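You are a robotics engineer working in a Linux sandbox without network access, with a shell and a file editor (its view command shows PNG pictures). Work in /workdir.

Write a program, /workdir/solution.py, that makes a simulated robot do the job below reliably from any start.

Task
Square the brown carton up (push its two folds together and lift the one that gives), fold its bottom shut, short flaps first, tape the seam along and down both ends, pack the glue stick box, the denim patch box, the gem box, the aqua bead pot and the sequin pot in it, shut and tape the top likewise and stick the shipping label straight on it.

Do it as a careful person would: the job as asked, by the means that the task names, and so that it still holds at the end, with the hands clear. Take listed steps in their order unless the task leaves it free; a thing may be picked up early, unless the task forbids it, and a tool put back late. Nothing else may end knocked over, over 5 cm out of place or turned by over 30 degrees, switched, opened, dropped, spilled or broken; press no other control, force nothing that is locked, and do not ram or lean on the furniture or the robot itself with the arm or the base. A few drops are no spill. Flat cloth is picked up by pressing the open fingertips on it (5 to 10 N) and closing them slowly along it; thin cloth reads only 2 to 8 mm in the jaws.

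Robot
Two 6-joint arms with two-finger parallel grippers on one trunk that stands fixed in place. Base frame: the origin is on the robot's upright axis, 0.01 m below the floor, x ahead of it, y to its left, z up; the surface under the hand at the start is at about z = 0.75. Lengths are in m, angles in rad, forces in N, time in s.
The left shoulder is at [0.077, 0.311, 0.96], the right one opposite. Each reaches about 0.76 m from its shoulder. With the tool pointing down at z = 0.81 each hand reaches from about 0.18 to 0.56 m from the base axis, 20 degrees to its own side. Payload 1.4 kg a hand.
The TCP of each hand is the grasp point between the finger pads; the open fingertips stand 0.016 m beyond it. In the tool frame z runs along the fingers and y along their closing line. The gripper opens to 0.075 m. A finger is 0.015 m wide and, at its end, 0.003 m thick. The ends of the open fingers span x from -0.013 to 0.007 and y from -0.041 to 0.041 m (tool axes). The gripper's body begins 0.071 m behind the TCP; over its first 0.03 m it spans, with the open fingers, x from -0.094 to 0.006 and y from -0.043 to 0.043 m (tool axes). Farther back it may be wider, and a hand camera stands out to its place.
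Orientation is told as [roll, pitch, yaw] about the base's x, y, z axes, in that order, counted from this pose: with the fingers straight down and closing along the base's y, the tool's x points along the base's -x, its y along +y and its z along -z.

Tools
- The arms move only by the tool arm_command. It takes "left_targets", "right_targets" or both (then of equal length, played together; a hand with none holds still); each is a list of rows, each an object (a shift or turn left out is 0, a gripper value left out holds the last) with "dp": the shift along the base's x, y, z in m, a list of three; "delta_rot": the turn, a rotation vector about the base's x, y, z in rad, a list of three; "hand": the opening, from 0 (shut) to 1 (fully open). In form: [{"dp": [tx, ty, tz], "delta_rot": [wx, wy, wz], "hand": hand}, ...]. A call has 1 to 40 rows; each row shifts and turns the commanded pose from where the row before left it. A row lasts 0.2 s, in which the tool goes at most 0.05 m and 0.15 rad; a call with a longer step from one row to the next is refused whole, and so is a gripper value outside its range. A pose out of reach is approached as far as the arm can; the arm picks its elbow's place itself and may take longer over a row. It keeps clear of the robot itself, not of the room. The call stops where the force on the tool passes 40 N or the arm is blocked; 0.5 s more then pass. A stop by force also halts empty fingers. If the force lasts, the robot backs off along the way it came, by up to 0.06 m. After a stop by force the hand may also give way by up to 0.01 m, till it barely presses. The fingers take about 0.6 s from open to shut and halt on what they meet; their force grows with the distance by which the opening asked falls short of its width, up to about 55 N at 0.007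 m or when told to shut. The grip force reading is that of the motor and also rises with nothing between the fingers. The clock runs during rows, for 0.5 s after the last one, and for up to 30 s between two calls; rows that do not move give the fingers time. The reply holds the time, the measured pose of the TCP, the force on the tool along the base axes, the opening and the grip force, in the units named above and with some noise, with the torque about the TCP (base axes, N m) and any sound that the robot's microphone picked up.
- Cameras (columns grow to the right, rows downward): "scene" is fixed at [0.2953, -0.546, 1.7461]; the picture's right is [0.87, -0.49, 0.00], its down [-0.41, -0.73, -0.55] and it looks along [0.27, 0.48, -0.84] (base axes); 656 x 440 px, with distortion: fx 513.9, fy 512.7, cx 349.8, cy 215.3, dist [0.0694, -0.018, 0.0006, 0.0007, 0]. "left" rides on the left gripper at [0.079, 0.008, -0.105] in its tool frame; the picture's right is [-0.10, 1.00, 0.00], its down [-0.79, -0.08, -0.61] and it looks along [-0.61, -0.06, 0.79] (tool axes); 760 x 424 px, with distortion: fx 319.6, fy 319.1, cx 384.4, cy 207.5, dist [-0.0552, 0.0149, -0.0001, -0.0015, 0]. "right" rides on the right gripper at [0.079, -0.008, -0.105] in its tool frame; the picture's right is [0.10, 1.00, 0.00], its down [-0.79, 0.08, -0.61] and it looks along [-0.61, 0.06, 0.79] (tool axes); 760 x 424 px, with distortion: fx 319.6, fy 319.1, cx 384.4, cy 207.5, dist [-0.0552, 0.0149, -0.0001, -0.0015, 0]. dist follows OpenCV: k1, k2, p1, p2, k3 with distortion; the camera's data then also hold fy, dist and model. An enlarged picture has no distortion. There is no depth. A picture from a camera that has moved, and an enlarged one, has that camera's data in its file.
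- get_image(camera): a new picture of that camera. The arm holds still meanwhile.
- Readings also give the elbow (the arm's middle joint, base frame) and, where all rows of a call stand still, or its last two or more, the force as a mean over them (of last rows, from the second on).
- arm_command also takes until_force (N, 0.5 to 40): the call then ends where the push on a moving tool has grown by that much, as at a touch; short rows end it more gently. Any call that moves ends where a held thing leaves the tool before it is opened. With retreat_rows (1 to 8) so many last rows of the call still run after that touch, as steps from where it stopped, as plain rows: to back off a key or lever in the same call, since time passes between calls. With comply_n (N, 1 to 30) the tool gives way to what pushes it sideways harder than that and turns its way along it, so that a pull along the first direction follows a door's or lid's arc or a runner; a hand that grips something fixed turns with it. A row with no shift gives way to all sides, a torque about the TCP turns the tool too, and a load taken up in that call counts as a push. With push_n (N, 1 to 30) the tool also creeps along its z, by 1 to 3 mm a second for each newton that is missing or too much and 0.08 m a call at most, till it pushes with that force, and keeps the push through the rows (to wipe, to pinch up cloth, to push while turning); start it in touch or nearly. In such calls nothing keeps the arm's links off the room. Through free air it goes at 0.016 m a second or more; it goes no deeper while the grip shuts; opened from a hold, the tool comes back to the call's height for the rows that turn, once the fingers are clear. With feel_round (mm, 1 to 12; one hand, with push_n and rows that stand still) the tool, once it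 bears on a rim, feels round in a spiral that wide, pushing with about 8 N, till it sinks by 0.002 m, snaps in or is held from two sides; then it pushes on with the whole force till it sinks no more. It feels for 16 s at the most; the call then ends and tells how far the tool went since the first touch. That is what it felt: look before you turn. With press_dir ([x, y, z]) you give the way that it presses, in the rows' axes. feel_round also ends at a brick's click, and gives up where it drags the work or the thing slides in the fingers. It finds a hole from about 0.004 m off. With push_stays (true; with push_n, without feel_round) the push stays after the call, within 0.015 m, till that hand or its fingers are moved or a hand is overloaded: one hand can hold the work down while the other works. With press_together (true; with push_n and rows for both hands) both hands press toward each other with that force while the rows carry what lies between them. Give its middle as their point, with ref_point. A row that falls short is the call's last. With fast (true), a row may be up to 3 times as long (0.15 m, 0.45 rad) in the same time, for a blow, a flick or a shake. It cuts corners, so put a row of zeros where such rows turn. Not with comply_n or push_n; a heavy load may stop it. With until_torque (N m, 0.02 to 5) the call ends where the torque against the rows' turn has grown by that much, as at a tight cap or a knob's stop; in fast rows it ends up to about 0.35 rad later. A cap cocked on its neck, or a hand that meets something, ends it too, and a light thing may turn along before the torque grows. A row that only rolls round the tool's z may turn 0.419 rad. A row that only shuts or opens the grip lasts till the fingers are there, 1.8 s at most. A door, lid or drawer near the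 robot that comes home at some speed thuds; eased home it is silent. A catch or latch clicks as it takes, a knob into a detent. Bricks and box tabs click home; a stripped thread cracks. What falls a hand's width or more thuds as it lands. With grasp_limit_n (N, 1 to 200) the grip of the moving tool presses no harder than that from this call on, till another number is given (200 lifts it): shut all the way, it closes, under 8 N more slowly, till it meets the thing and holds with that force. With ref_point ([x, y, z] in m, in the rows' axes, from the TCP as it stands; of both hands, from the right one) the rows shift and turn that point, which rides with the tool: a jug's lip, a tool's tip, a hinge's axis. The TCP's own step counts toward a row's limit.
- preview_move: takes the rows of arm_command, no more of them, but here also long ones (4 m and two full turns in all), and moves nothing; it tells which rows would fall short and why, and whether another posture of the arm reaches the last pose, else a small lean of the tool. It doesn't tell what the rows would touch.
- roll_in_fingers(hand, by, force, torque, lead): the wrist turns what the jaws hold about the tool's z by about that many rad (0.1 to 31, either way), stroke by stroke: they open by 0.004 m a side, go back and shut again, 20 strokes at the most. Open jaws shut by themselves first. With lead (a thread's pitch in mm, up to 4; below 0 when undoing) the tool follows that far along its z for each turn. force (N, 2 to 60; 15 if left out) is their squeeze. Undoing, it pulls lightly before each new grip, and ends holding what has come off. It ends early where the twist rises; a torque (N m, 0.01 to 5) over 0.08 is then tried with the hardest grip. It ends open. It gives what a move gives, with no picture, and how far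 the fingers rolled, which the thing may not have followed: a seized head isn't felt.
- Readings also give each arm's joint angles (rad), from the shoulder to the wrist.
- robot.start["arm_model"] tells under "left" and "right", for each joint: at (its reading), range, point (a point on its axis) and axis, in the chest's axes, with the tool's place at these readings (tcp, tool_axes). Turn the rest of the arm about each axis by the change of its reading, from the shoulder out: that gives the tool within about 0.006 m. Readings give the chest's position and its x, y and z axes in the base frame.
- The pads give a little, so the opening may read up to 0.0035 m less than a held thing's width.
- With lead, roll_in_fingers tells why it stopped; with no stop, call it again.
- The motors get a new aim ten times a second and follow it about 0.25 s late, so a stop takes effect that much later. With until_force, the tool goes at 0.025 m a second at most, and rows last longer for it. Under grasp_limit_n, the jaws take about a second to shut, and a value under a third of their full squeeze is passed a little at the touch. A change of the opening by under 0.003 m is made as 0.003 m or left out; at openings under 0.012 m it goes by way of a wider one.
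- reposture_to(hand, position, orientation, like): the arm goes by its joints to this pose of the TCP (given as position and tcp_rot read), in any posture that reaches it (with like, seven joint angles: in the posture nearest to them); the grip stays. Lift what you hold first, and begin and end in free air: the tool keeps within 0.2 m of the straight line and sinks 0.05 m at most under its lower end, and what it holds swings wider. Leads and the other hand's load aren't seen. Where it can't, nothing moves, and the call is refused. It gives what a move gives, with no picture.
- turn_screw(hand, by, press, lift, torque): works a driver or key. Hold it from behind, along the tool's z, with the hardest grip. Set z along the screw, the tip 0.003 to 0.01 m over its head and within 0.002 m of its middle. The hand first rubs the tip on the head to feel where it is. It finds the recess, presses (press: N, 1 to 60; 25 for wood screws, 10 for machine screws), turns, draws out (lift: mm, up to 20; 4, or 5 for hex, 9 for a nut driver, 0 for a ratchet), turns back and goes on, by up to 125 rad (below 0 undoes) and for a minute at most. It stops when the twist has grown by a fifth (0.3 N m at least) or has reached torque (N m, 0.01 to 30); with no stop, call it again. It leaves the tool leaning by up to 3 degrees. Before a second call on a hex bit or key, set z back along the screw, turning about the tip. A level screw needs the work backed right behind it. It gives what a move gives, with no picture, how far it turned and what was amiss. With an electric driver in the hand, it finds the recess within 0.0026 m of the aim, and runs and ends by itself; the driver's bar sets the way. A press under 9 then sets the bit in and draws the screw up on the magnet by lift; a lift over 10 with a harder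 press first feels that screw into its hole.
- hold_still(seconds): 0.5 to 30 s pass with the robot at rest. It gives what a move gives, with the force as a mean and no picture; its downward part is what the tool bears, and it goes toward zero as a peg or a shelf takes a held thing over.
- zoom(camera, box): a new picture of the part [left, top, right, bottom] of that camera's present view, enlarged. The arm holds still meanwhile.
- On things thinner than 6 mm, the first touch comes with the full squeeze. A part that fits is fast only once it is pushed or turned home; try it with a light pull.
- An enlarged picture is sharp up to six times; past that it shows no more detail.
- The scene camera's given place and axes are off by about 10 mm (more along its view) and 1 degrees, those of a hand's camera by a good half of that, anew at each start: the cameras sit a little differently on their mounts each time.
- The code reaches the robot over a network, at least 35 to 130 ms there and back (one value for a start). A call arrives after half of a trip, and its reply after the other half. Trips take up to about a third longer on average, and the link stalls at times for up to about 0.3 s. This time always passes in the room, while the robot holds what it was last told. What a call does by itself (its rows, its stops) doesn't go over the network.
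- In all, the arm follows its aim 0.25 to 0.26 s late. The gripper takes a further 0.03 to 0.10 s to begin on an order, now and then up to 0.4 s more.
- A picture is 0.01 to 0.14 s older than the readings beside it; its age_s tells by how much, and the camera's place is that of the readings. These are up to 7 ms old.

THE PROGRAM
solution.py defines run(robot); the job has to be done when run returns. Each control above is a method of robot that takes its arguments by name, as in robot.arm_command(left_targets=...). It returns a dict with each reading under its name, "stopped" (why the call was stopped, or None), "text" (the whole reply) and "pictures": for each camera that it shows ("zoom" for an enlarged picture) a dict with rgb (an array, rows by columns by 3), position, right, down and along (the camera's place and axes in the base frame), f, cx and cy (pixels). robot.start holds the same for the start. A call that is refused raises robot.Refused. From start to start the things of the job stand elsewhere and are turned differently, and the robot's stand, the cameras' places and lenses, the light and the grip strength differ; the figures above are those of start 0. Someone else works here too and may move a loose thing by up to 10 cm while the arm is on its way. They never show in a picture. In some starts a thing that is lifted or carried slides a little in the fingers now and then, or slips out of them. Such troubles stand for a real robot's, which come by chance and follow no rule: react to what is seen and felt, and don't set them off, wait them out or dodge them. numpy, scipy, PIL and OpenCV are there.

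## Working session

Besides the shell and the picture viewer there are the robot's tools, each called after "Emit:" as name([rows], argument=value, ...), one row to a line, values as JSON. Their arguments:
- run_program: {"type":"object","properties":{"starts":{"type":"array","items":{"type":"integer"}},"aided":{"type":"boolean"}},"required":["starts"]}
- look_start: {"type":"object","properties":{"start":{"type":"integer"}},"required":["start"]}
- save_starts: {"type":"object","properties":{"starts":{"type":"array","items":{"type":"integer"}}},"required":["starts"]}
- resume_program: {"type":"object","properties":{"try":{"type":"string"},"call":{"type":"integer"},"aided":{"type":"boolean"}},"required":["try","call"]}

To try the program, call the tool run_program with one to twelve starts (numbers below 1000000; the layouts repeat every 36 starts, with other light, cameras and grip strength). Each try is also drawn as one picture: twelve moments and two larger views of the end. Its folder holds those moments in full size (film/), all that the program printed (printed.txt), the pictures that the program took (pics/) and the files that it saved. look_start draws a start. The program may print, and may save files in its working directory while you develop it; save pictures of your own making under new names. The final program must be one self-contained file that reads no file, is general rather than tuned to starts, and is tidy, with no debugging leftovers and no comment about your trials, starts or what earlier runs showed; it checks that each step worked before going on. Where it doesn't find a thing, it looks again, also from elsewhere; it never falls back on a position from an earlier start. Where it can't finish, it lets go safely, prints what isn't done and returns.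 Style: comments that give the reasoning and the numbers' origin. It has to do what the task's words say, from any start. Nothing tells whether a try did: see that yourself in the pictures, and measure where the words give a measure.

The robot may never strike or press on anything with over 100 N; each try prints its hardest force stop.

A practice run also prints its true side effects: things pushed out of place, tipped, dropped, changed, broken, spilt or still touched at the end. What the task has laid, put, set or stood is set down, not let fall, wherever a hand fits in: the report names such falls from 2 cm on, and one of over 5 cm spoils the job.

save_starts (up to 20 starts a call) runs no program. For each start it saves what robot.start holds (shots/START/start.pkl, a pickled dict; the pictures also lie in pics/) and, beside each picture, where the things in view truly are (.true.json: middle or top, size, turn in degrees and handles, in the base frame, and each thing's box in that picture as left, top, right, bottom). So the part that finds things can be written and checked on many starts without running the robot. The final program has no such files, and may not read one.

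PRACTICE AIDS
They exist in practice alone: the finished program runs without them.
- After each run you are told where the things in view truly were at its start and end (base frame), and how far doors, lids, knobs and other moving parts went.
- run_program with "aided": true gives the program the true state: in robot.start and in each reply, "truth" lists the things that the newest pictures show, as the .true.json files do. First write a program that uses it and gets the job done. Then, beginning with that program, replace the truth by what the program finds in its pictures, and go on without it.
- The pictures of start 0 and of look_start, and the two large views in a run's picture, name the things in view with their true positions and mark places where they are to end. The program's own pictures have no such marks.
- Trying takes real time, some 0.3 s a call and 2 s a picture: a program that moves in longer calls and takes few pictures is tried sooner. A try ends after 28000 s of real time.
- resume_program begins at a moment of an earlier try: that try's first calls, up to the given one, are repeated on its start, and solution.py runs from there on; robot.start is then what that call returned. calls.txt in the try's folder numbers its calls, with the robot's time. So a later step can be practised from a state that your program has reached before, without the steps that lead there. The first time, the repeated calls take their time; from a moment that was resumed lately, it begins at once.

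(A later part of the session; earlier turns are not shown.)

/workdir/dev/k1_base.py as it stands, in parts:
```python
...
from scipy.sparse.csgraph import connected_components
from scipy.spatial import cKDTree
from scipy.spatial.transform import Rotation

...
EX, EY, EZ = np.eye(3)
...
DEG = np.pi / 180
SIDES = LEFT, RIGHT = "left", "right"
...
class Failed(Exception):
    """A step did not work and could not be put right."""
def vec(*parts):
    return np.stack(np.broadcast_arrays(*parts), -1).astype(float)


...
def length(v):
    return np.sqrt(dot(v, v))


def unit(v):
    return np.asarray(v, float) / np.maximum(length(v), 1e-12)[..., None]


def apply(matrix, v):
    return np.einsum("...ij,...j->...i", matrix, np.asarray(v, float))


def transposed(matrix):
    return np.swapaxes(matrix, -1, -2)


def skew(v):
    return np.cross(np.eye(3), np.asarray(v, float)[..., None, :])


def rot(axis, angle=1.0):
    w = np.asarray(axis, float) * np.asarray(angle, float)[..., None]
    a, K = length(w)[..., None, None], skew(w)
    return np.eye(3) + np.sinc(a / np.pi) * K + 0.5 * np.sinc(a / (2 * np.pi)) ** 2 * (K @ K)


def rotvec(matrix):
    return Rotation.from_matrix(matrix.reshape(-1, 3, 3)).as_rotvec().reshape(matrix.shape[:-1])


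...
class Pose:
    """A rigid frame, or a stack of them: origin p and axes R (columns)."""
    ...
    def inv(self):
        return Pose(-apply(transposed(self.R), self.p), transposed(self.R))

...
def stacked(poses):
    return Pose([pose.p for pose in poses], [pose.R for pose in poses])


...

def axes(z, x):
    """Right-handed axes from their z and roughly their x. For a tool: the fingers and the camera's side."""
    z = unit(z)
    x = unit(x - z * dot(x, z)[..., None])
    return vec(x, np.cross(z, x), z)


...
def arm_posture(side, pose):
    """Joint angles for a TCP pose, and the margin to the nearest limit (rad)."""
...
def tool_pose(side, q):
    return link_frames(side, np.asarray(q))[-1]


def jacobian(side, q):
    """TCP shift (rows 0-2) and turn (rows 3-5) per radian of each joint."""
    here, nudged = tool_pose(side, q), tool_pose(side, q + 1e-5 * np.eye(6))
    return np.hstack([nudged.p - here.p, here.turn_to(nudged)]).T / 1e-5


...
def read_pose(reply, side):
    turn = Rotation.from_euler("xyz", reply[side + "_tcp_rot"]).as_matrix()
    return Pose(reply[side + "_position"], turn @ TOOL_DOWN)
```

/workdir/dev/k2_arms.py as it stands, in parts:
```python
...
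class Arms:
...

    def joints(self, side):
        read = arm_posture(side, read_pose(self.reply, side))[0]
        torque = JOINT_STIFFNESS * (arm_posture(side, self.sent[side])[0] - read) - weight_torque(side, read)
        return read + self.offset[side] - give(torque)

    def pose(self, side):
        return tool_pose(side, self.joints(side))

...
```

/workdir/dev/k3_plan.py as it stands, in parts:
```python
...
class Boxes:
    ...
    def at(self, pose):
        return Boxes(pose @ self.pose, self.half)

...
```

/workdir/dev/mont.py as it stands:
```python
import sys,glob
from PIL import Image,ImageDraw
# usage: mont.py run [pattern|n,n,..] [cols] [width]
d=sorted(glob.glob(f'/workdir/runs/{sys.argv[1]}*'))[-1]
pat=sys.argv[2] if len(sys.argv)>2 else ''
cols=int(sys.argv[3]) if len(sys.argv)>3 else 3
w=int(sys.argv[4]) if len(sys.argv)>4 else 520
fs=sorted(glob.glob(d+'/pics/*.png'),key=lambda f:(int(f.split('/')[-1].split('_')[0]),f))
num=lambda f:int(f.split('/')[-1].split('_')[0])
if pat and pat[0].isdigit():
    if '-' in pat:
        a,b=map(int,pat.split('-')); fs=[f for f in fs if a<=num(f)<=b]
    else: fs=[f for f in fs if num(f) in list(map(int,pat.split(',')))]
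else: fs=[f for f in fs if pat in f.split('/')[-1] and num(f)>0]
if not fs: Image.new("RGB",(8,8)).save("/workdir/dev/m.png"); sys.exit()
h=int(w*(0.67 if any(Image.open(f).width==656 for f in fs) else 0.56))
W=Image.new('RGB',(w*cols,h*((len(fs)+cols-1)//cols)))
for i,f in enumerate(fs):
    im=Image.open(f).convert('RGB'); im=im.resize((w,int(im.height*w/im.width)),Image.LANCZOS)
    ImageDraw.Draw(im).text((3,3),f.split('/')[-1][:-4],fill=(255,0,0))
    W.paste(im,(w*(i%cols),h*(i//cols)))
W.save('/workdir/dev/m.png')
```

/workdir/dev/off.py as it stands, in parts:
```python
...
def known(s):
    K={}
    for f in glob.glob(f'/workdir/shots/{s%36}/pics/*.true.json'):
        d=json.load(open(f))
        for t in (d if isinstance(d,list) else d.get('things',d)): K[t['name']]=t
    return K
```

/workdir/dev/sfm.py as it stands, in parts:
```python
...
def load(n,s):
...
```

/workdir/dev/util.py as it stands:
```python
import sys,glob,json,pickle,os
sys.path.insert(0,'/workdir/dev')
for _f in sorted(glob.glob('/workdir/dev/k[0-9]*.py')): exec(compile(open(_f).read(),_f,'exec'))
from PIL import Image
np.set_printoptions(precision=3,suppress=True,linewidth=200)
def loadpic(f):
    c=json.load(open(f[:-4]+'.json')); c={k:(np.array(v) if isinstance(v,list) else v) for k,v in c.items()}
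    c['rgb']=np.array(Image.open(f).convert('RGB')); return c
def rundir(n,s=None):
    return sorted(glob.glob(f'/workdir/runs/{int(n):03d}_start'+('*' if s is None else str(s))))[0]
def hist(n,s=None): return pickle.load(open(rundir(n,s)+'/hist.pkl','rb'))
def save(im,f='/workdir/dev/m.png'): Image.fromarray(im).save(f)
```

View /workdir/dev/m.png

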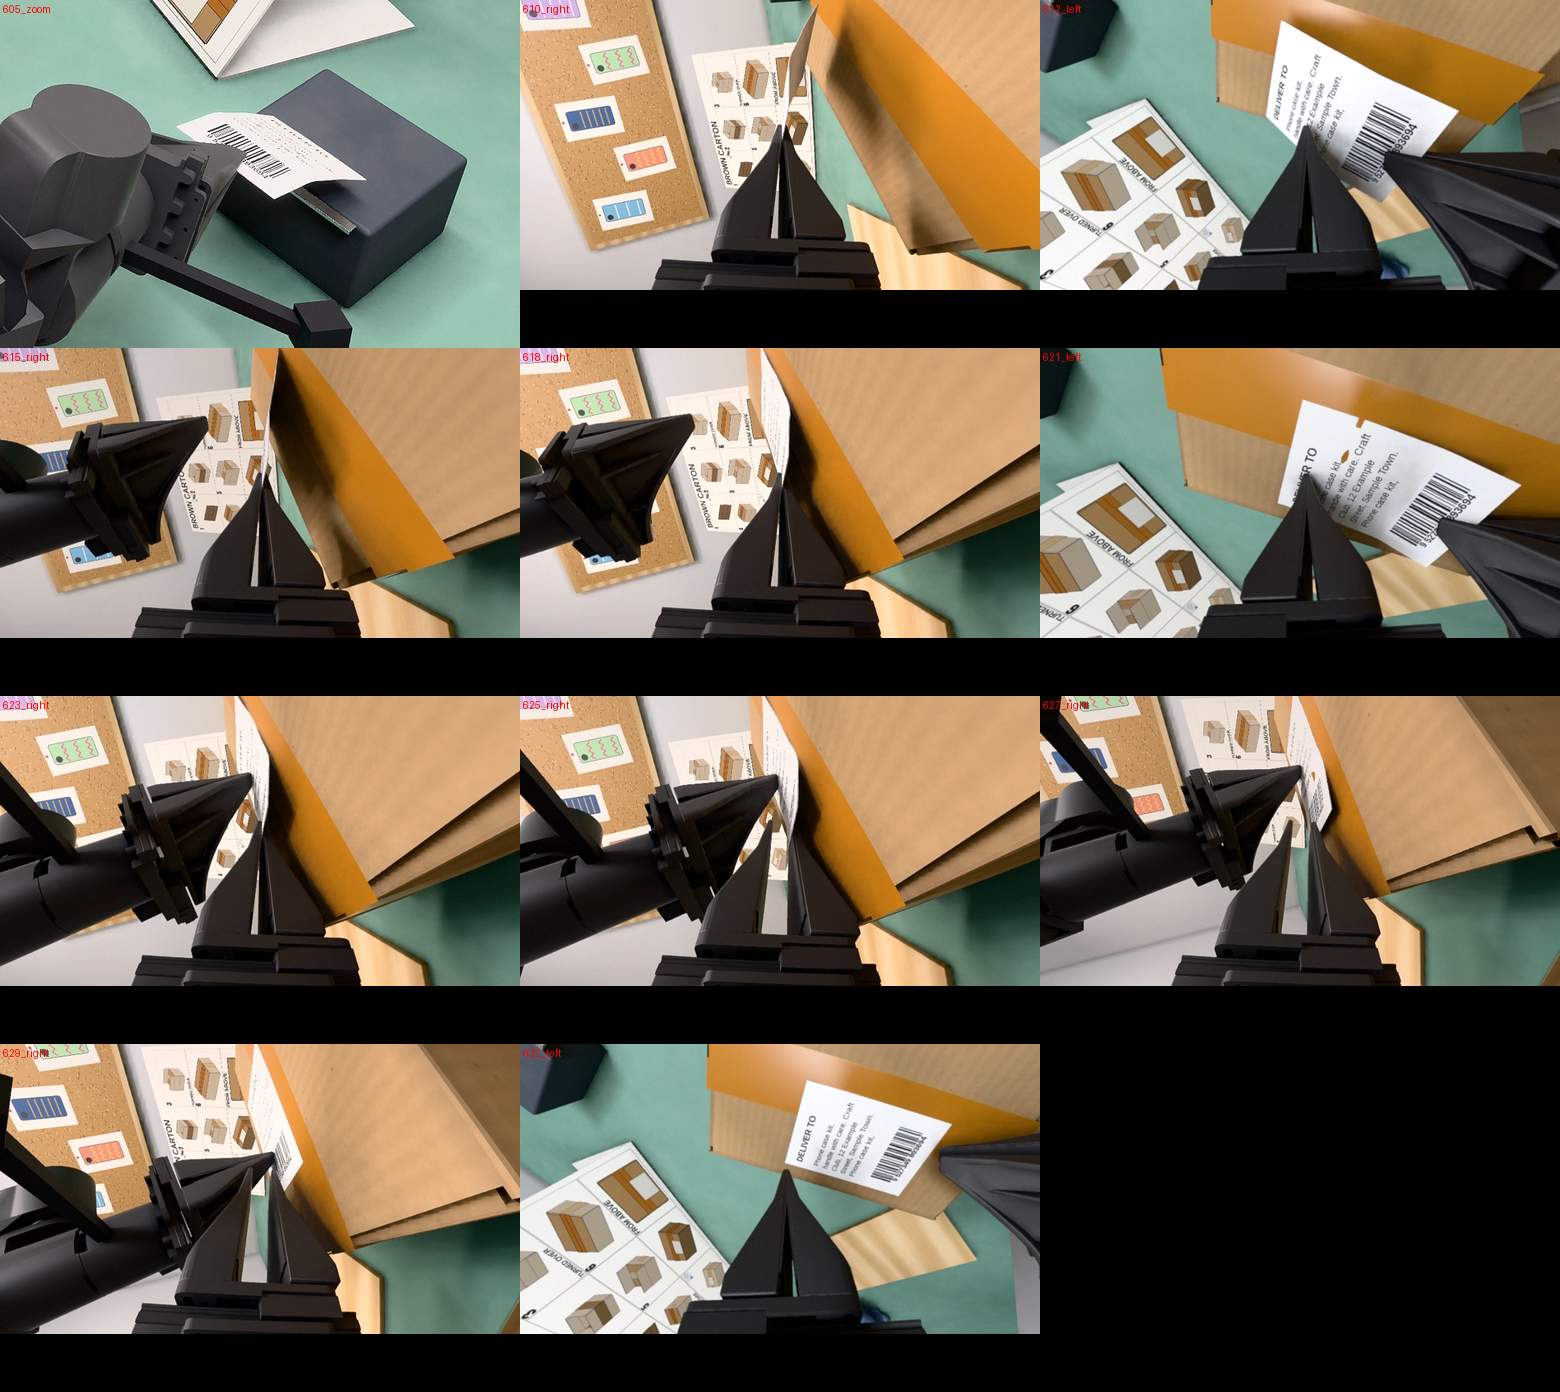

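```bash
cd /workdir
cat dev/sfm.py; grep -l "get_image" dev/e*.py; cat dev/e2.py | head -60; ls runs/019_start28/pics | head -80 | tr '\n' ' '; cat runs/019_start28/pics/000_left.json
```

```text
exec(open('/workdir/dev/util.py').read())
import scipy.sparse as sp, scipy.sparse.linalg as spl
from scipy.sparse.csgraph import connected_components
def campose(c):
    R=np.column_stack([c['right'],c['down'],c['along']]); u,_,v=np.linalg.svd(R); return Pose(c['position'],u@v)
def norm(c,px):
    K=np.array([[c['f'],0,c['cx']],[0,c.get('fy',c['f']),c['cy']],[0,0,1]])
    return cv2.undistortPoints(np.asarray(px,float).reshape(-1,1,2),K,np.array(c.get('dist',np.zeros(5)),float)).reshape(-1,2)
def load(n,s):
    d=rundir(n,s); H=hist(n,s); V=[]
    fs=[f for f in sorted(glob.glob(d+'/pics/*.png')) if not os.path.basename(f).startswith('000')]
    shots=[]; last=None
    for h in H:
        if 'left_position' in h: last=h
        if h['call'] in('get_image','zoom'): shots.append(last)
    assert len(shots)==len(fs),(len(shots),len(fs))
    for f,h in zip(fs,shots):
        side=f.split('_')[-1][:-4]
        if side not in SIDES: continue
        c=loadpic(f); c['side']=side; c['h']=h; c['P']=campose(c); c['T']=read_pose(h,side); c['q']=arm_posture(side,c['T'])[0]; c['file']=f
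        V.append(c)
    return V
def tracks(V):
    sift=cv2.SIFT_create(1500,contrastThreshold=0.02)
    for side in SIDES:
        W=[c for c in V if c['side']==side]
        if not W: continue
        m=np.percentile(np.array([c['rgb'].max(2) for c in W]),70,axis=0)<95
        m=cv2.dilate(m.astype(np.uint8),np.ones((21,21)))==0
        for c in W:
            k,d=sift.detectAndCompute(cv2.cvtColor(c['rgb'],cv2.COLOR_RGB2GRAY),m.astype(np.uint8))
            c['px']=np.array([p.pt for p in k]).reshape(-1,2); c['d']=np.sqrt(d/d.sum(1,keepdims=True)) if len(k) else None
            c['n']=norm(c,c['px']) if len(k) else np.zeros((0,2))
    off=np.r_[0,np.cumsum([len(c['px']) for c in V])]; E=[]
    for i,a in enumerate(V):
        for j,b in enumerate(V[:i]):
            if len(a['px'])<10 or len(b['px'])<10: continue
            S=a['d']@b['d'].T; o=np.argsort(-S,1)[:,:2]; r=np.arange(len(S))
            d1,d2=np.sqrt(np.maximum(2-2*S[r,o[:,0]],0)),np.sqrt(np.maximum(2-2*S[r,o[:,1]],0))
            ok=(d1<0.8*d2)&(S.argmax(0)[o[:,0]]==r); ia,ib=r[ok],o[ok,0]
            ra=np.c_[a['n'][ia],np.ones(len(ia))]@a['P'].R.T; rb=np.c_[b['n'][ib],np.ones(len(ia))]@b['P'].R.T
            nn=np.cross(ra,rb); gap=np.abs(nn@(a['P'].p-b['P'].p))/np.linalg.norm(nn,axis=1)
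            ia,ib=ia[gap<0.06],ib[gap<0.06]
            if len(ia)<14: continue
            _,m=cv2.findEssentialMat(a['n'][ia],b['n'][ib],np.eye(3),cv2.RANSAC,0.999,1/320)
            if m is None or m.sum()<12: continue
            m=m.ravel()>0; E.append(np.c_[off[i]+ia[m],off[j]+ib[m]])
    E=np.vstack(E); N=off[-1]
    _,lab=connected_components(sp.coo_matrix((np.ones(len(E)),E.T),(N,N)),directed=False)
    cam=np.repeat(np.arange(len(V)),np.diff(off)); xy=np.vstack([c['n'] for c in V])
    cnt=np.bincount(lab); uq=np.bincount(np.unique(lab*1000+cam)//1000,minlength=len(cnt))
    k=((cnt>=3)&(uq==cnt))[lab]
    return cam[k],np.unique(lab[k],return_inverse=True)[1],xy[k]
def skew(v):
    S=np.zeros(v.shape[:-1]+(3,3)); S[...,0,1],S[...,0,2],S[...,1,2]=-v[...,2],v[...,1],-v[...,0]; return S-np.swapaxes(S,-1,-2)
def ba(V,cam,pt,xy):
    P=[c['P'] for c in V]; n=len(V); m=pt.max()+1
    R=np.array([p.R for p in P]); C=np.array([p.p for p in P])
    r=np.einsum('nij,nj->ni',R[cam],np.c_[xy,np.ones(len(xy))]); r/=np.linalg.norm(r,axis=1)[:,None]
    M=np.eye(3)-r[:,:,None]*r[:,None]*0.995; A=np.zeros((m,3,3)); b=np.zeros((m,3))
    np.add.at(A,pt,M); np.add.at(b,pt,np.einsum('nij,nj->ni',M,C[cam]+.5*r)); X=np.linalg.solve(A,b[...,None])[...,0]
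    for it,sc in enumerate([20,20,10,10,5,5,3,2,2,1,1,1,.7,.7,.7,.7]):
        d=X[pt]-C[cam]; l=np.einsum('nji,nj->ni',R[cam],d); z=np.maximum(l[:,2],.05)
        e=(l[:,:2]/z[:,None]-xy)*320; w=1/(1+(e**2).sum(1)/sc**2)*(l[:,2]>.05)
        Jp=np.zeros((len(z),2,3)); Jp[:,0,0]=Jp[:,1,1]=320/z; Jp[:,:,2]=-320*l[:,:2]/z[:,None]**2
        JX=Jp@np.swapaxes(R[cam],1,2); J=np.concatenate([-JX,JX@skew(d),JX],2)*np.sqrt(w)[:,None,None]
        cols=np.c_[6*cam[:,None]+np.arange(6),6*n+3*pt[:,None]+np.arange(3)]
        Js=sp.csr_matrix((J.ravel(),(np.repeat(np.arange(2*len(z)),9),np.repeat(cols,2,0).ravel())),(2*len(z),6*n+3*m))
        pw=np.r_[np.tile([1/.03**2]*3+[1/.2**2]*3,n),np.full(3*m,30.)]
        pe=np.r_[np.array([np.r_[C[i]-P[i].p,rotvec(R[i]@P[i].R.T)] for i in range(n)]).ravel(),np.zeros(3*m)]
        Hh=(Js.T@Js+sp.diags(pw)).tocsc(); dx=-spl.spsolve(Hh,Js.T@(e*np.sqrt(w)[:,None]).ravel()+pw*pe)
        for i in range(n): C[i]+=dx[6*i:6*i+3]; R[i]=rot(dx[6*i+3:6*i+6])@R[i]
        X+=dx[6*n:].reshape(-1,3)
    ok=np.linalg.norm(e,axis=1)<1.5
    print('obs',len(e),'inl',ok.mean().round(2),'rms',np.sqrt((e[ok]**2).mean()).round(2))
    for i,c in enumerate(V): c['Q']=Pose(C[i],R[i]); c['cnt']=int((ok&(cam==i)).sum())
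    return X,ok
if __name__=='__main__':
    n,s=sys.argv[1:3]; V=load(n,s); cam,pt,xy=tracks(V); X,ok=ba(V,cam,pt,xy)
    for side in SIDES:
        for c in V:
            if c['side']==side and c['cnt']>60:
                Tt=c['Q']@c['P'].inv()@c['T']
                print(side[0],'%4d'%c['cnt'],'q',np.round(c['q'],1),'cam',np.round((c['Q'].p-c['P'].p)*1000),'tcp',np.round((Tt.p-c['T'].p)*1000),'rot(base)',np.round(rotvec(c['Q'].R@c['P'].R.T)/DEG,1),'rot(tool)',np.round(rotvec(c['T'].R.T@Tt.R)/DEG,1))
    pickle.dump(([{k:(c[k].p,c[k].R) if isinstance(c[k],Pose) else c[k] for k in('side','P','Q','T','q','cnt','file')} for c in V],cam[ok],pt[ok],xy[ok],X),open(f'/tmp/sfm{n}_{s}.pkl','wb'))
dev/e1.py
dev/e1_hook.py
dev/e5.py
dev/e7.py
dev/e8.py
import re
def experiment(robot, A):
    rng=np.random.default_rng(2); out=[]
    def probe(side,goal,tag):
        S=dev_space(robot,A,side); a=A.sent[side]; n=40
        P=a.toward(goal,np.linspace(0,1,n+1))
        if margin(side,P).min()<0.03: return False
        q=arm_posture(side,P)[0]; c,r=arm_balls(side,q,A.width[side])
        body=(ROBOT_BODY.distance(c)-r); arm=(length(c[:,:,None]-S.arm[:,:3])-r[:,None]-S.arm[:,3])
        if (body.min() if tag=='body' else arm.min())>-0.035: return False
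        rows=[{'dp':(P.p[i+1]-P.p[i]).tolist(),'delta_rot':P[i].turn_to(P[i+1]).tolist()} for i in range(n)]
        t=robot._r.preview_move(**{side+'_targets':rows})['text']
        out.append((tag,side,t,c,r,body,arm.min(2),arm.argmin(2))); return True
    for k in range(4):
        G={s:Pose((0.38,-MIRROR[s]*0.17,0.9),down(rng.uniform(-1,1),rng.uniform(0.1,0.6),rng.uniform(-.4,.4))) for s in SIDES}
        A.move(G,{s:[0,0.075][k%2] for s in SIDES})
        for tag in('body','arm'):
            n=0
            for _ in range(3000):
                side=SIDES[n%2]
                p=vec(rng.uniform(0.12,0.3),-MIRROR[side]*rng.uniform(0.05,0.45),rng.uniform(0.73,0.9)) if tag=='body' else vec(rng.uniform(0.3,0.5),MIRROR[side]*rng.uniform(0,0.14),rng.uniform(0.82,1))
                n+=probe(side,Pose(p,down(rng.uniform(-1.8,1.8),rng.uniform(-.3,1),rng.uniform(-.9,.9))),tag)
                if n==12: break
    pickle.dump(out,open('probe.pkl','wb'))
000_left.json 000_left.png 000_right.json 000_right.png 000_scene.json 000_scene.png 002_left.json 002_left.png 003_right.json 003_right.png 006_left.json 006_left.png 007_right.json 007_right.png 009_left.json 009_left.png 010_right.json 010_right.png 013_left.json 013_left.png 014_right.json 014_right.png 016_left.json 016_left.png 017_right.json 017_right.png 020_left.json 020_left.png 021_right.json 021_right.png 023_left.json 023_left.png 024_right.json 024_right.png 027_left.json 027_left.png 028_right.json 028_right.png 031_left.json 031_left.png 032_right.json 032_right.png 034_left.json 034_left.png 035_right.json 035_right.png 038_left.json 038_left.png 039_right.json 039_right.png 041_left.json 041_left.png 042_right.json 042_right.png 045_left.json 045_left.png 046_right.json 046_right.png 049_left.json 049_left.png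 050_right.json 050_right.png 052_left.json 052_left.png 053_right.json 053_right.png 056_left.json 056_left.png 057_right.json 057_right.png 059_left.json 059_left.png 060_right.json 060_right.png 063_left.json 063_left.png 064_right.json 064_right.png 066_left.json 066_left.png {"position": [0.1402, 0.5103, 1.1222], "right": [0.0837, 0.9963, 0.0188], "down": [0.7881, -0.0777, 0.6106], "along": [0.6098, -0.0363, -0.7917], "f": 319.6, "cx": 384.4, "cy": 207.5, "fy": 319.1, "dist": [-0.0552, 0.0149, -0.0001, -0.0015, 0], "model": "radial", "age_s": 0.085}
```

```bash
cd /workdir && python3 dev/mont.py 019_start28 "" 6 300
```

```text
(no output)
```

View /workdir/dev/m.png

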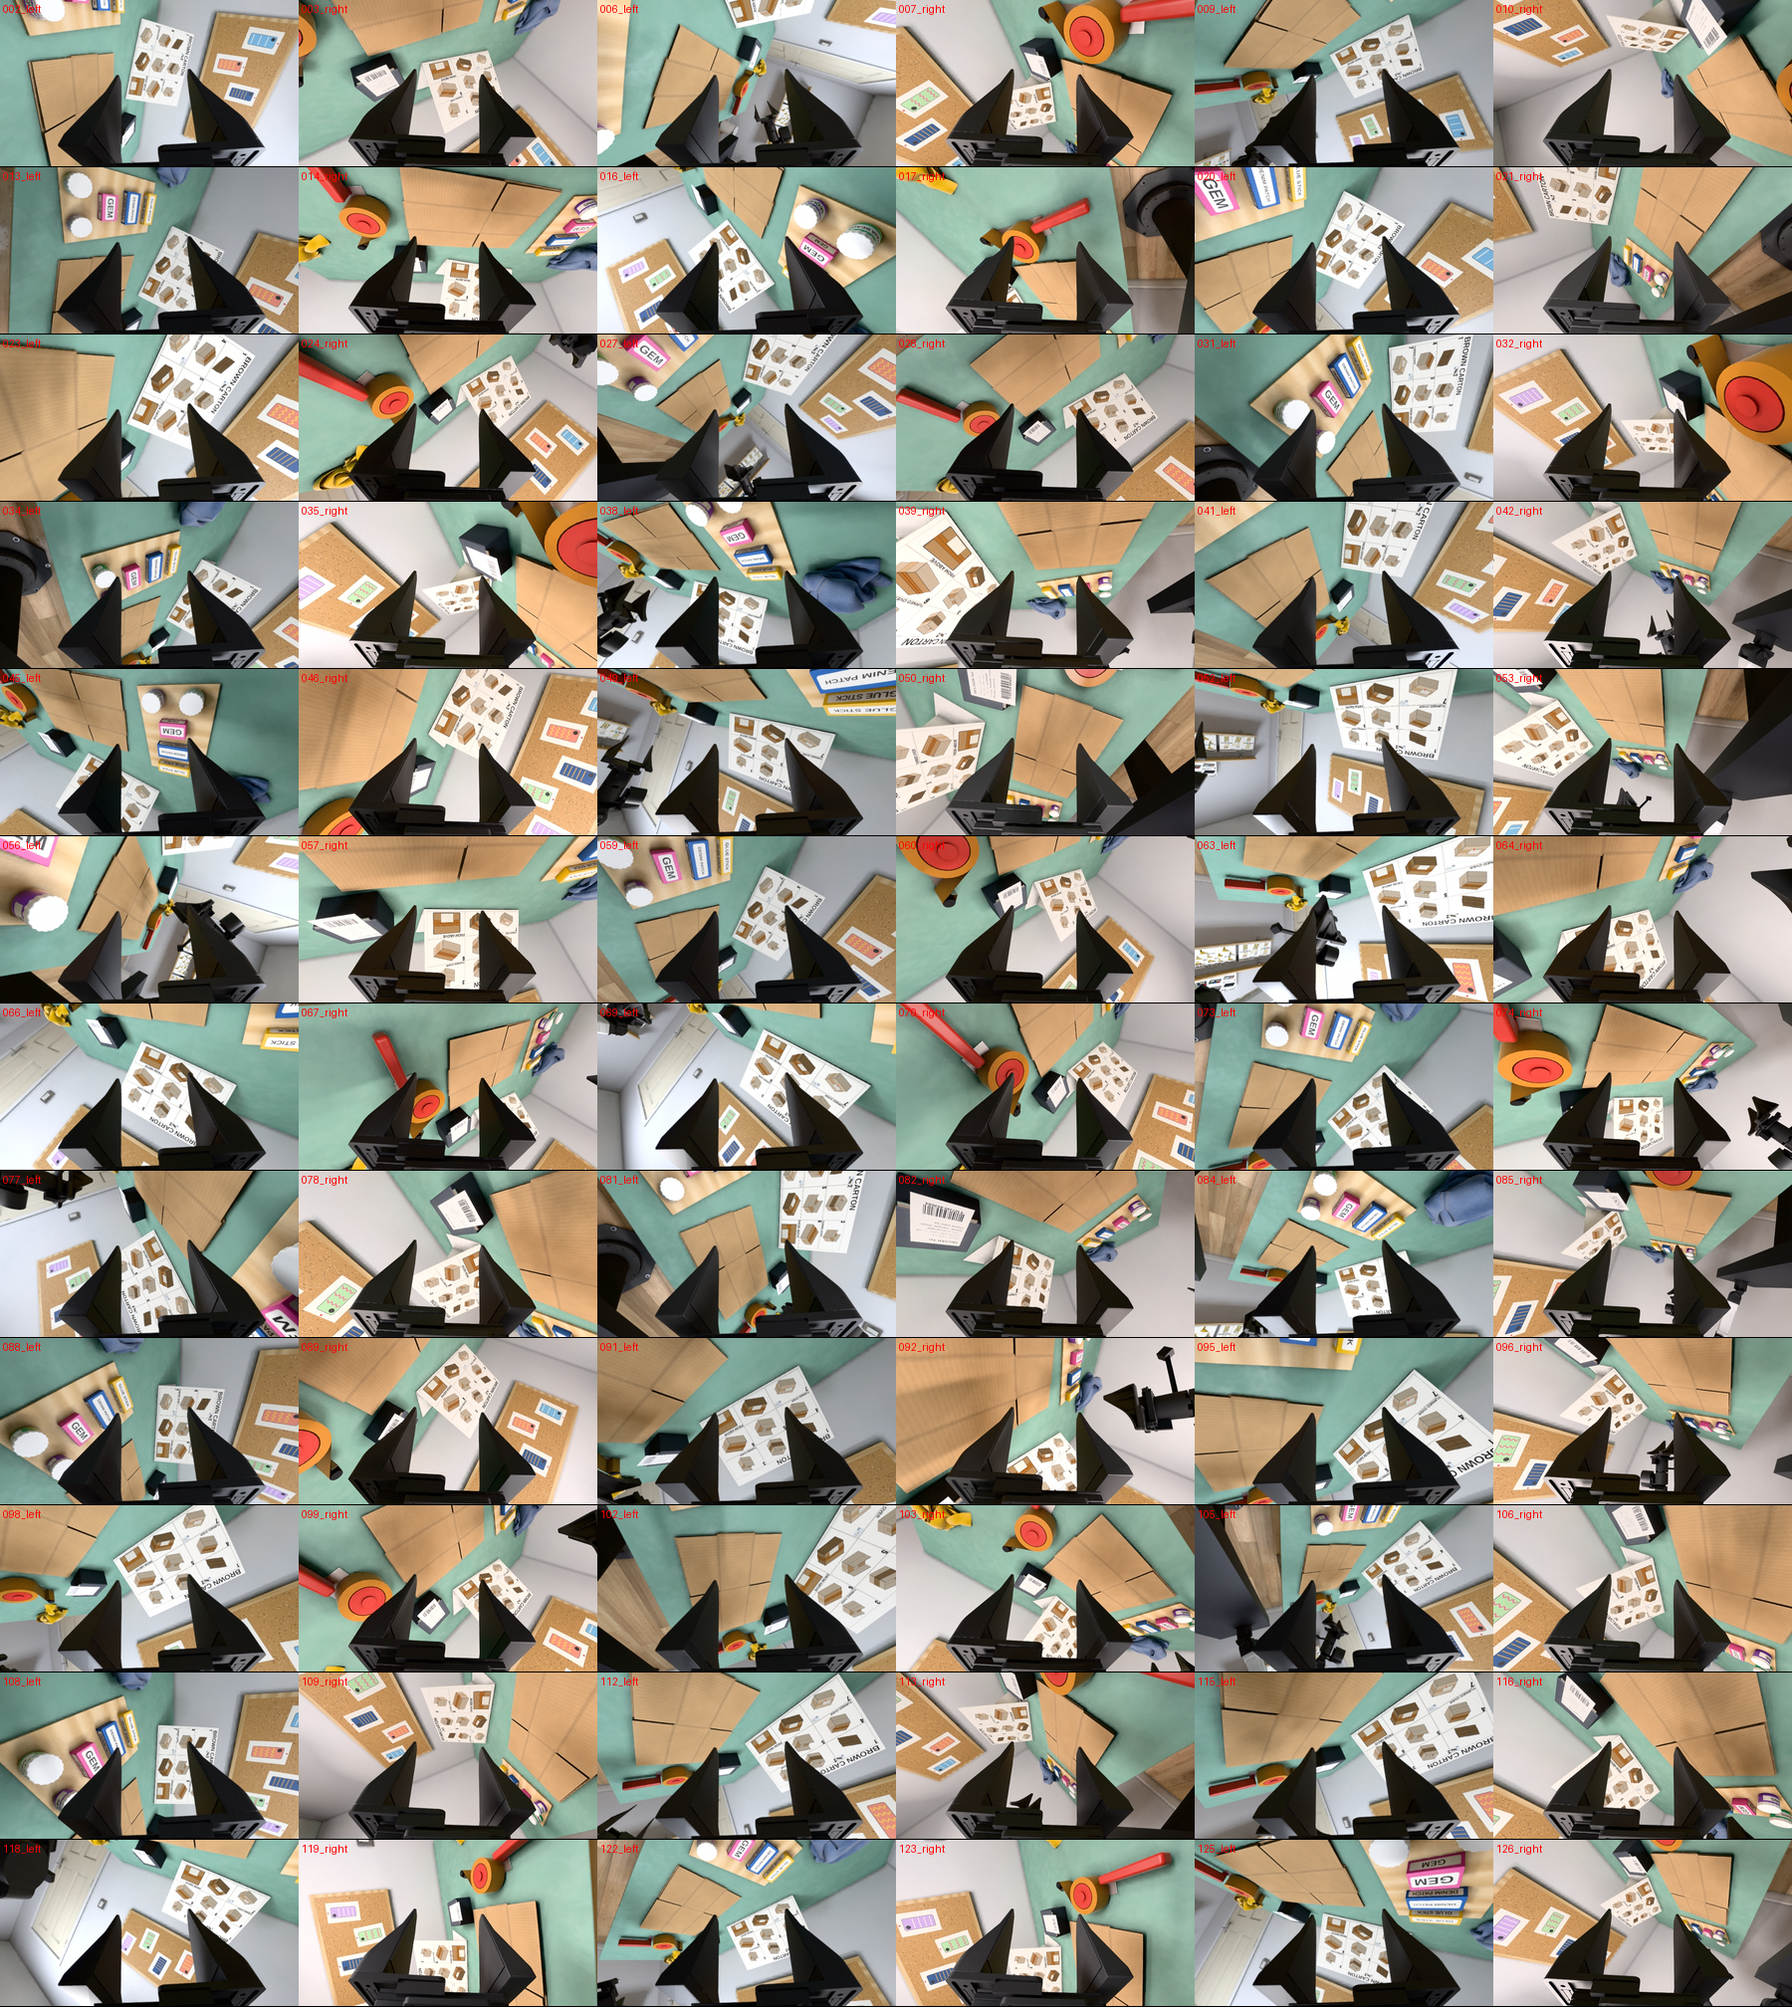

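```bash
cd /workdir && cat dev/fiterr2.py; cat runs/057_start28/pics/586_zoom.json; echo; cat shots/28/pics/000_scene.json; echo; cat runs/057_start28/pics/590_zoom.json; python3 -c "
exec(open('dev/util.py').read())
H=hist(57,28)
for h in H:
    if h['call'] in('get_image','zoom'): print([k for k in h], h['text'][:300]); break
W=np.vstack([np.hstack([cv2.resize(loadpic(f'shots/{s}/pics/000_scene.png')['rgb'],(300,200),interpolation=cv2.INTER_AREA) for s in range(r*5,r*5+5)]) for r in range(4)]); save(W)
"
```

```text
exec(open('/workdir/dev/util.py').read())
def gravity(side,q):
    J=jacobian(side,q); T=tool_pose(side,q); c=T.R@vec(-0.035,0,-0.115)
    t=J.T@np.r_[-EZ*8,np.cross(c,-EZ*8)]
    p=np.array([q[1], q[1] + q[2] - FOREARM_KINK, q[1] + q[2] + q[3]]); s=np.sin(p)
    t[3]+=4*0.06*s[2]; t[2]+=4*0.06*s[2]+11*.25*s[1]; t[1]+=4*.06*s[2]+11*.25*s[1]+22*.264*s[0]
    return t
for name in sys.argv[1:]:
    n,s=name.split('_'); H=hist(n,s); going=[];last=None
    for h in H:
        if 'left_position' in h: last=h
        if h['call']=='get_image': going.append(last.get('going'))
    V=pickle.load(open(f'/tmp/sfm{name}.pkl','rb'))[0]
    for c,g in zip(V,going): c['going']=g[c['side']]
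    V=[c for c in V if c['cnt']>100]
    for c in V:
        for k in 'PQT': c[k]=Pose(*c[k])
        J=jacobian(c['side'],c['q']); d=c['P'].p-c['T'].p
        c['J']=np.vstack([J[:3]+np.cross(J[3:].T,d).T,J[3:]]); c['g']=gravity(c['side'],c['q'])
        c['y']=np.r_[c['Q'].p-c['P'].p,rotvec(c['Q'].R@c['P'].R.T)]
    feats={'o':lambda c:np.ones(6),'g':lambda c:c['g'],'s':lambda c:np.tanh(c['g']/0.03),'d':lambda c:c['going'],'q':lambda c:c['q']-[0,0,1.7,.6,1.57,0],'c':lambda c:np.cos(c['q']),'n':lambda c:np.sin(c['q']),'C':lambda c:np.cos(2*c['q']),'N':lambda c:np.sin(2*c['q'])}
    w=np.r_[[1000]*3,[500]*3]
    for mode in ('o','og','os','od','oq','ocn','ogs','ogsd','osdcn','ogsdcn','ogsdcnCN'):
        k=6*len(mode)+6; A=[];Y=[]
        for c in V:
            a=np.zeros((6,7+2*k)); p=c['P'].p-[.4,0,.9]; a[:,:6]=np.eye(6); a[:3,3:6]=np.cross(np.eye(3),p).T; a[:3,6]=p
            o=7+k*SIDES.index(c['side']); a[:3,o:o+3]=c['P'].R; a[3:,o+3:o+6]=c['P'].R
            a[:,o+6:o+k]=np.hstack([c['J']*feats[m](c) for m in mode]); A.append(a*w[:,None]); Y.append(c['y']*w)
        A=np.vstack(A);Y=np.hstack(Y); pr=np.r_[[20]*7,np.tile([170]*3+[100]*3+[25]*(k-6),2)]
        x=np.linalg.solve(A.T@A+np.diag(pr**2*.3),A.T@Y); r=(Y-A@x).reshape(-1,6)/w*np.sqrt(len(Y)/(len(Y)-len(x)))
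        print(name,mode,len(V),(r[:,:3].std(0)*1000).round(2),(r[:,3:].std(0)/DEG).round(2))
        if mode in('ogsdcn',):
            for y in x[7:].reshape(2,-1): print('   ',' '.join(m+str((y[6+6*i:12+6*i]/DEG).round(2)) for i,m in enumerate(mode)))
{"position": [0.1179, -0.6007, 1.428], "right": [0.7939, -0.608, 0.0], "down": [-0.3701, -0.4833, -0.7934], "along": [0.4824, 0.6299, -0.6088], "f": 1050.5, "cx": 482.4, "cy": 93.5, "age_s": 0.102}
{"position": [0.1179, -0.6007, 1.428], "right": [0.7939, -0.608, 0.0], "down": [-0.3701, -0.4833, -0.7934], "along": [0.4824, 0.6299, -0.6088], "f": 568.9, "cx": 349.8, "cy": 215.3, "fy": 567.7, "dist": [0.0694, -0.018, 0.0006, 0.0007, 0], "model": "radial", "age_s": 0.091}
{"position": [0.601, -0.4439, 0.8912], "right": [-0.9323, 0.1004, -0.3474], "down": [-0.3395, 0.0888, 0.9364], "along": [0.1249, 0.991, -0.0487], "f": 778.9, "cx": 453.5, "cy": 425.0, "age_s": 0.091}['stopped', 'text', '1.85 times; it has an f, cx and cy of its own', 'truth', 'n', 'call', 'aim', 'sent', 'push', 'wanted', 'going', 'trim', 'offset', 'width', 'point', 'burden'] 1.85 times; it has an f, cx and cy of its own
```

View /workdir/dev/m.png

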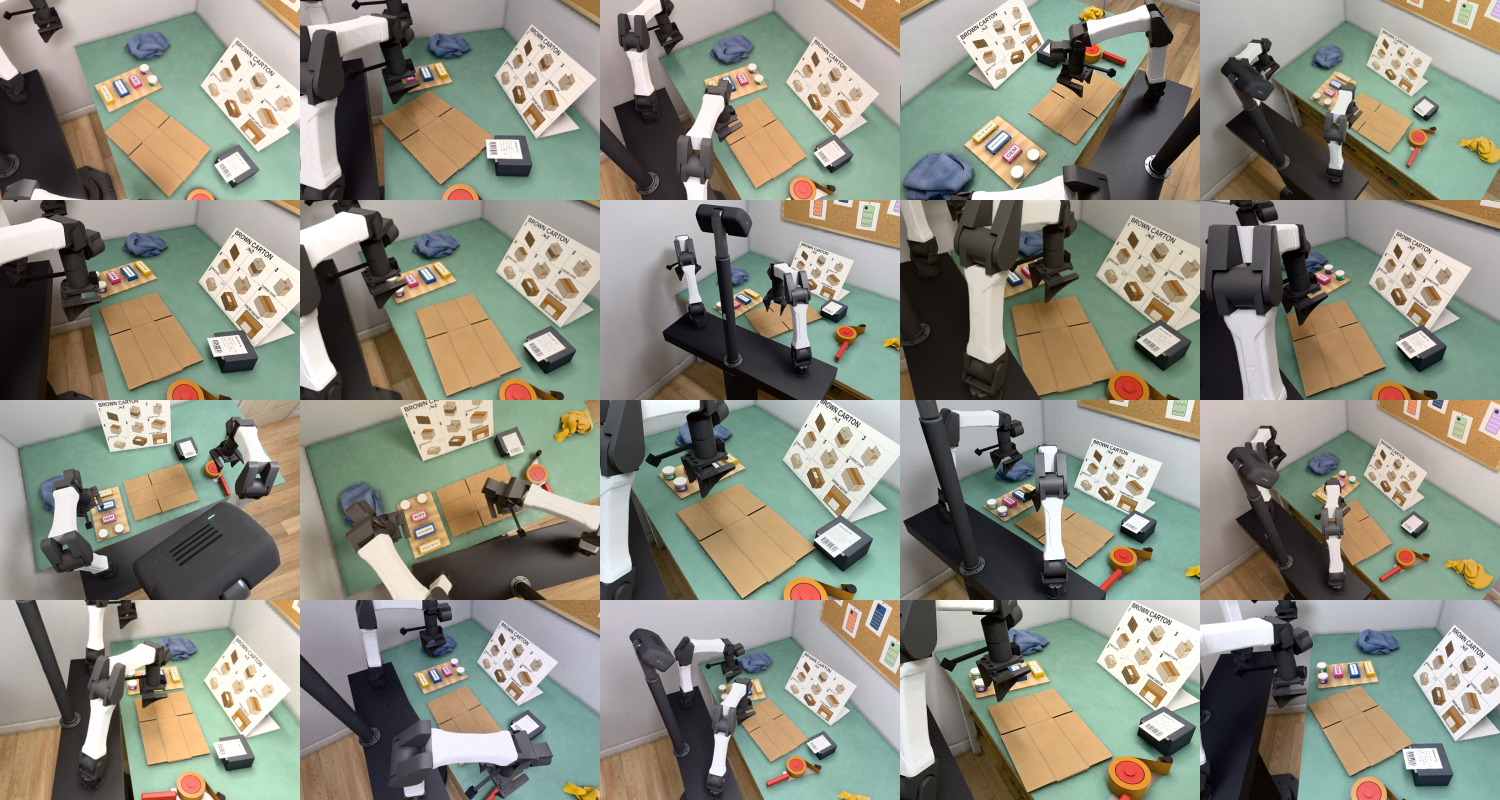

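```bash
cd /workdir && python3 - <<'EOF'
import re
s=open('dev/k2_arms.py').read()
s=s.replace('''    def joints(self, side):
        read = arm_posture(side, read_pose(self.reply, side))[0]
''','''    def joints(self, side, reading=None):
        """The true joint angles, for the newest or a given reading of the TCP."""
        read = arm_posture(side, read_pose(self.reply, side) if reading is None else reading)[0]
''')
open('dev/k2_arms.py','w').write(s)
s=open('dev/k1_base.py').read()
s=s.replace('''def axes(z, x):''','''def nudge(change):
    """The pose that six numbers stand for: a shift and a rotation vector."""
    return Pose(change[..., :3], rot(change[..., 3:6]))


def axes(z, x):''')
s=s.replace("from scipy.spatial import cKDTree\n","from scipy.sparse.linalg import spsolve\n")
open('dev/k1_base.py','w').write(s)
EOF
cat > dev/k45_calib.py <<'EOF'


# ----------------------------------------------------------------------------
# The hand cameras, and what they tell about the arms
# ----------------------------------------------------------------------------
def camera_pose(picture):
    return Pose(picture["position"], axes(np.array(picture["along"]), np.array(picture["right"])))


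class View:
    """An undistorted picture, with the true joint angles and camera pose at which it was taken."""

    def __init__(self, picture, side, q, mount):
        self.focal, self.centre = vec(picture["f"], picture.get("fy", picture["f"])), vec(picture["cx"], picture["cy"])
        matrix = np.vstack([np.c_[np.diag(self.focal), self.centre], EZ])
        self.rgb = cv2.undistort(np.asarray(picture["rgb"], np.uint8), matrix, np.array(picture.get("dist", [0] * 5), float))
        self.side, self.q, self.pose = side, q, tool_pose(side, q) @ mount

    def project(self, points):
        local = (points - self.pose.p) @ self.pose.R
        return self.centre + self.focal * local[..., :2] / np.maximum(local[..., 2:], 0.005)

    def rays(self, pixels):
        return vec(*np.moveaxis((pixels - self.centre) / self.focal, -1, 0), 1) @ self.pose.R.T


def match_features(views):
    """Features that three or more views share: the view, the feature's number and the pixel of each sighting."""
    sift, pixels, looks = cv2.SIFT_create(1500, contrastThreshold=0.02), [], []
    for view in views:
        # What is dark in nearly all pictures of a camera is its own hand.
        hand = np.mean([other.rgb.max(2) < 95 for other in views if other.side == view.side], 0) > 0.7
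        found, look = sift.detectAndCompute(view.rgb, np.uint8(~ndimage.maximum_filter(hand, 21)))
        pixels.append(np.reshape([point.pt for point in found], (-1, 2)))
        looks.append(np.sqrt(look / look.sum(1, keepdims=True)) if found else None)
    first, links = np.r_[0, np.cumsum([len(p) for p in pixels])], [np.zeros((0, 2), int)]
    for i, j in itertools.combinations(np.flatnonzero(np.diff(first) > 20), 2):
        unlike = 1 - looks[i] @ looks[j].T
        two, b = np.partition(unlike, 1, axis=1)[:, :2], unlike.argmin(1)
        normal = unit(np.cross(views[i].rays(pixels[i]), views[j].rays(pixels[j][b])))
        a = np.flatnonzero((two[:, 0] < 0.64 * two[:, 1]) & (unlike.argmin(0)[b] == np.arange(len(b)))
                           & (np.abs(normal @ (views[i].pose.p - views[j].pose.p)) < 0.06))
        if len(a) >= 14:
            pair = [(pixels[k][chosen] - views[k].centre) / views[k].focal for k, chosen in ((i, a), (j, b[a]))]
            agree = cv2.findEssentialMat(*pair, np.eye(3), cv2.RANSAC, 0.999, 1 / views[i].focal[0])[1]
            if agree is not None and agree.sum() >= 12:
                links.append(np.c_[first[i] + a, first[j] + b[a]][agree.ravel() > 0])
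    links = np.vstack(links)
    feature = connected_components(sparse.coo_matrix((np.ones(len(links)), links.T), (first[-1],) * 2), directed=False)[1]
    view, count = np.repeat(np.arange(len(views)), np.diff(first)), np.bincount(feature)
    keep = ((count >= 3) & (count == np.bincount(np.unique(np.c_[feature, view], axis=0)[:, 0])))[feature]
    return view[keep], np.unique(feature[keep], return_inverse=True)[1], np.vstack(pixels)[keep]


# Expected errors: of the joints' zeros, of a camera's mount, and of a single pose once those are known.
ZERO_ERROR = vec(1.0, 0.3, 0.3, 2.5, 2.5, 2.5) * DEG
MOUNT_ERROR, POSE_ERROR = np.repeat((0.006, 0.5 * DEG), 3), np.repeat((0.0007, 0.13 * DEG), 3)


def adjust_bundle(views, mounts):
    """Errors of the joint zeros and the camera mount [arm][0 or 1] that make all views agree, and the features' places."""
    view, feature, pixels = match_features(views)
    arm = np.array([SIDES.index(v.side) for v in views])
    if min(len(set(view[arm[view] == k])) for k in (0, 1)) < 6:
        raise Failed("the hand cameras see too little to measure the arms by")
    focal, centre = [np.array([getattr(v, name) for v in views])[view] for name in ("focal", "centre")]
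    slopes, cameras = (pixels - centre) / focal, stacked([v.pose for v in views])[view]
    rays = unit(apply(cameras.R, vec(*slopes.T, 1)))
    across = np.eye(3) - 0.995 * rays[:, :, None] * rays[:, None]
    sums = [np.zeros((feature.max() + 1, 3, k)) for k in (3, 1)]
    np.add.at(sums[0], feature, across)
    np.add.at(sums[1], feature, across @ (cameras.p + 0.5 * rays)[..., None])
    prior = np.r_[np.tile(np.r_[ZERO_ERROR, MOUNT_ERROR], 2), np.tile(POSE_ERROR, len(views))] ** -2.0
    state = np.r_[np.zeros(len(prior)), np.linalg.solve(*sums).ravel()]
    errors, own, points = state[:24].reshape(2, 2, 6), state[24:len(prior)].reshape(-1, 6), state[len(prior):].reshape(-1, 3)
    columns = np.c_[12 * arm[view, None] + np.arange(12), 24 + 6 * view[:, None] + np.arange(6),
                    len(prior) + 3 * feature[:, None] + np.arange(3)]
    for tolerance in np.r_[np.geomspace(25, 0.7, 12), 0.7, 0.7]:  # pixels
        joints = [v.q + errors[k, 0] for v, k in zip(views, arm)]
        tools = stacked([tool_pose(v.side, q) for v, q in zip(views, joints)])
        cameras = tools @ stacked([mounts[v.side] for v in views]) @ nudge(errors[arm, 1]) @ nudge(own)
        shift, turn = np.split(np.array([jacobian(v.side, q) for v, q in zip(views, joints)]), 2, 1)
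        back = transposed(cameras.R)
        per_joint = np.concatenate([back @ (shift - skew(cameras.p - tools.p) @ turn), back @ turn], 1)
        local = cameras.inv()[view] @ points[feature]
        depth = np.maximum(local[:, 2:], 0.05)
        miss = (local[:, :2] / depth - slopes) * focal
        weight = (local[:, 2] > 0.05) / np.hypot(1, length(miss) / tolerance)
        per_local = (weight[:, None] * focal / depth)[..., None] * (np.eye(3)[:2] - (local[:, :2] / depth)[..., None] * EZ)
        per_camera = np.concatenate([-per_local, per_local @ skew(local)], 2)
        slope = np.concatenate([per_camera @ per_joint[view], per_camera, per_camera, per_local @ back[view]], 2)
        J = sparse.csr_matrix((slope.ravel(), np.repeat(columns, 2, 0).ravel(), 21 * np.arange(miss.size + 1)), (miss.size, len(state)))
        state -= spsolve((J.T @ J + sparse.diags(np.r_[prior, np.full(points.size, 30.0)])).tocsc(),
                         J.T @ (miss * weight[:, None]).ravel() + np.r_[prior, np.zeros(points.size)] * state)
    sure = np.bincount(feature, length(miss) < 1.5) >= 4
    return errors, points[sure]
EOF
cat > dev/c1.py <<'EOF'
exec(open('/workdir/dev/util.py').read())
import time
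def views_of(n,s):
    d=rundir(n,s); H=hist(n,s); V=[]
    st=pickle.load(open(f'/workdir/shots/{int(s)%36}/start.pkl','rb'))
    M={k:read_pose(st,k).inv()@camera_pose(st['pictures'][k]) for k in SIDES}
    fs=[f for f in sorted(glob.glob(d+'/pics/*.png')) if not os.path.basename(f).startswith('000')]
    shots=[h for h in H if h['call'] in('get_image','zoom')]
    for f,h in zip(fs,shots):
        side=f.split('_')[-1][:-4]
        if side not in SIDES: continue
        c=loadpic(f); A=object.__new__(Arms); A.sent={k:Pose(*v) for k,v in h['sent'].items()}; A.offset={side:0}
        V.append(View(c,side,A.joints(side,camera_pose(c)@M[side].inv()),M[side]))
    return V,M
if __name__=='__main__':
  for s in (28,35):
    V,M=views_of(19,s); print({k:(m.p.round(5),rotvec(m.R).round(5).tolist()) for k,m in M.items()})
    for W in (V[:24],V[24:48],V[48:72]):
        t=time.time(); e,p=adjust_bundle(W,M); print(len(p),round(time.time()-t),(e[:,0]/DEG).round(2).tolist(),(e[:,1,:3]*1000).round(1).tolist())
EOF
python3 dev/c1.py
```

```text
{'left': (array([ 0.078,  0.008, -0.106]), [-0.49622, -0.54461, 1.60277]), 'right': (array([ 0.079, -0.007, -0.105]), [-0.53339, -0.48202, 1.41543])}
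460 7 [[1.52, -0.19, -0.12, -2.69, 1.15, -3.82], [-0.69, 0.1, 0.14, -0.49, 1.09, 2.36]] [[-2.0, -5.7, 3.7], [0.9, -3.6, -3.6]]
415 8 [[1.36, -0.2, 0.09, -2.78, 1.16, -3.86], [-0.33, 0.13, 0.14, -0.47, 1.28, 2.55]] [[-1.8, -5.4, 3.9], [0.8, -3.5, -2.8]]
453 7 [[1.46, -0.23, -0.1, -2.76, 1.37, -3.8], [-0.48, -0.05, 0.07, -0.42, 1.17, 2.37]] [[-2.3, -5.7, 3.0], [0.5, -3.1, -4.1]]
{'left': (array([ 0.079,  0.008, -0.105]), [-0.49649, -0.54736, 1.60258]), 'right': (array([ 0.079, -0.007, -0.105]), [-0.53407, -0.48262, 1.41706])}
448 8 [[-0.77, 0.2, 0.14, 2.93, 0.77, 0.97], [-0.02, 0.11, 0.34, 0.69, -3.59, -0.59]] [[1.3, -2.0, -13.8], [3.7, -0.7, 2.5]]
423 7 [[-0.8, 0.0, 0.08, 3.15, 0.71, 0.9], [-0.07, 0.02, 0.23, 0.94, -3.55, -0.45]] [[1.6, -2.3, -13.3], [3.7, -1.1, 2.8]]
387 9 [[-0.6, 0.23, -0.17, 3.31, 1.06, 0.97], [-0.11, 0.03, 0.29, 0.81, -3.56, -0.56]] [[1.1, -2.6, -14.3], [3.9, -0.8, 1.8]]
```

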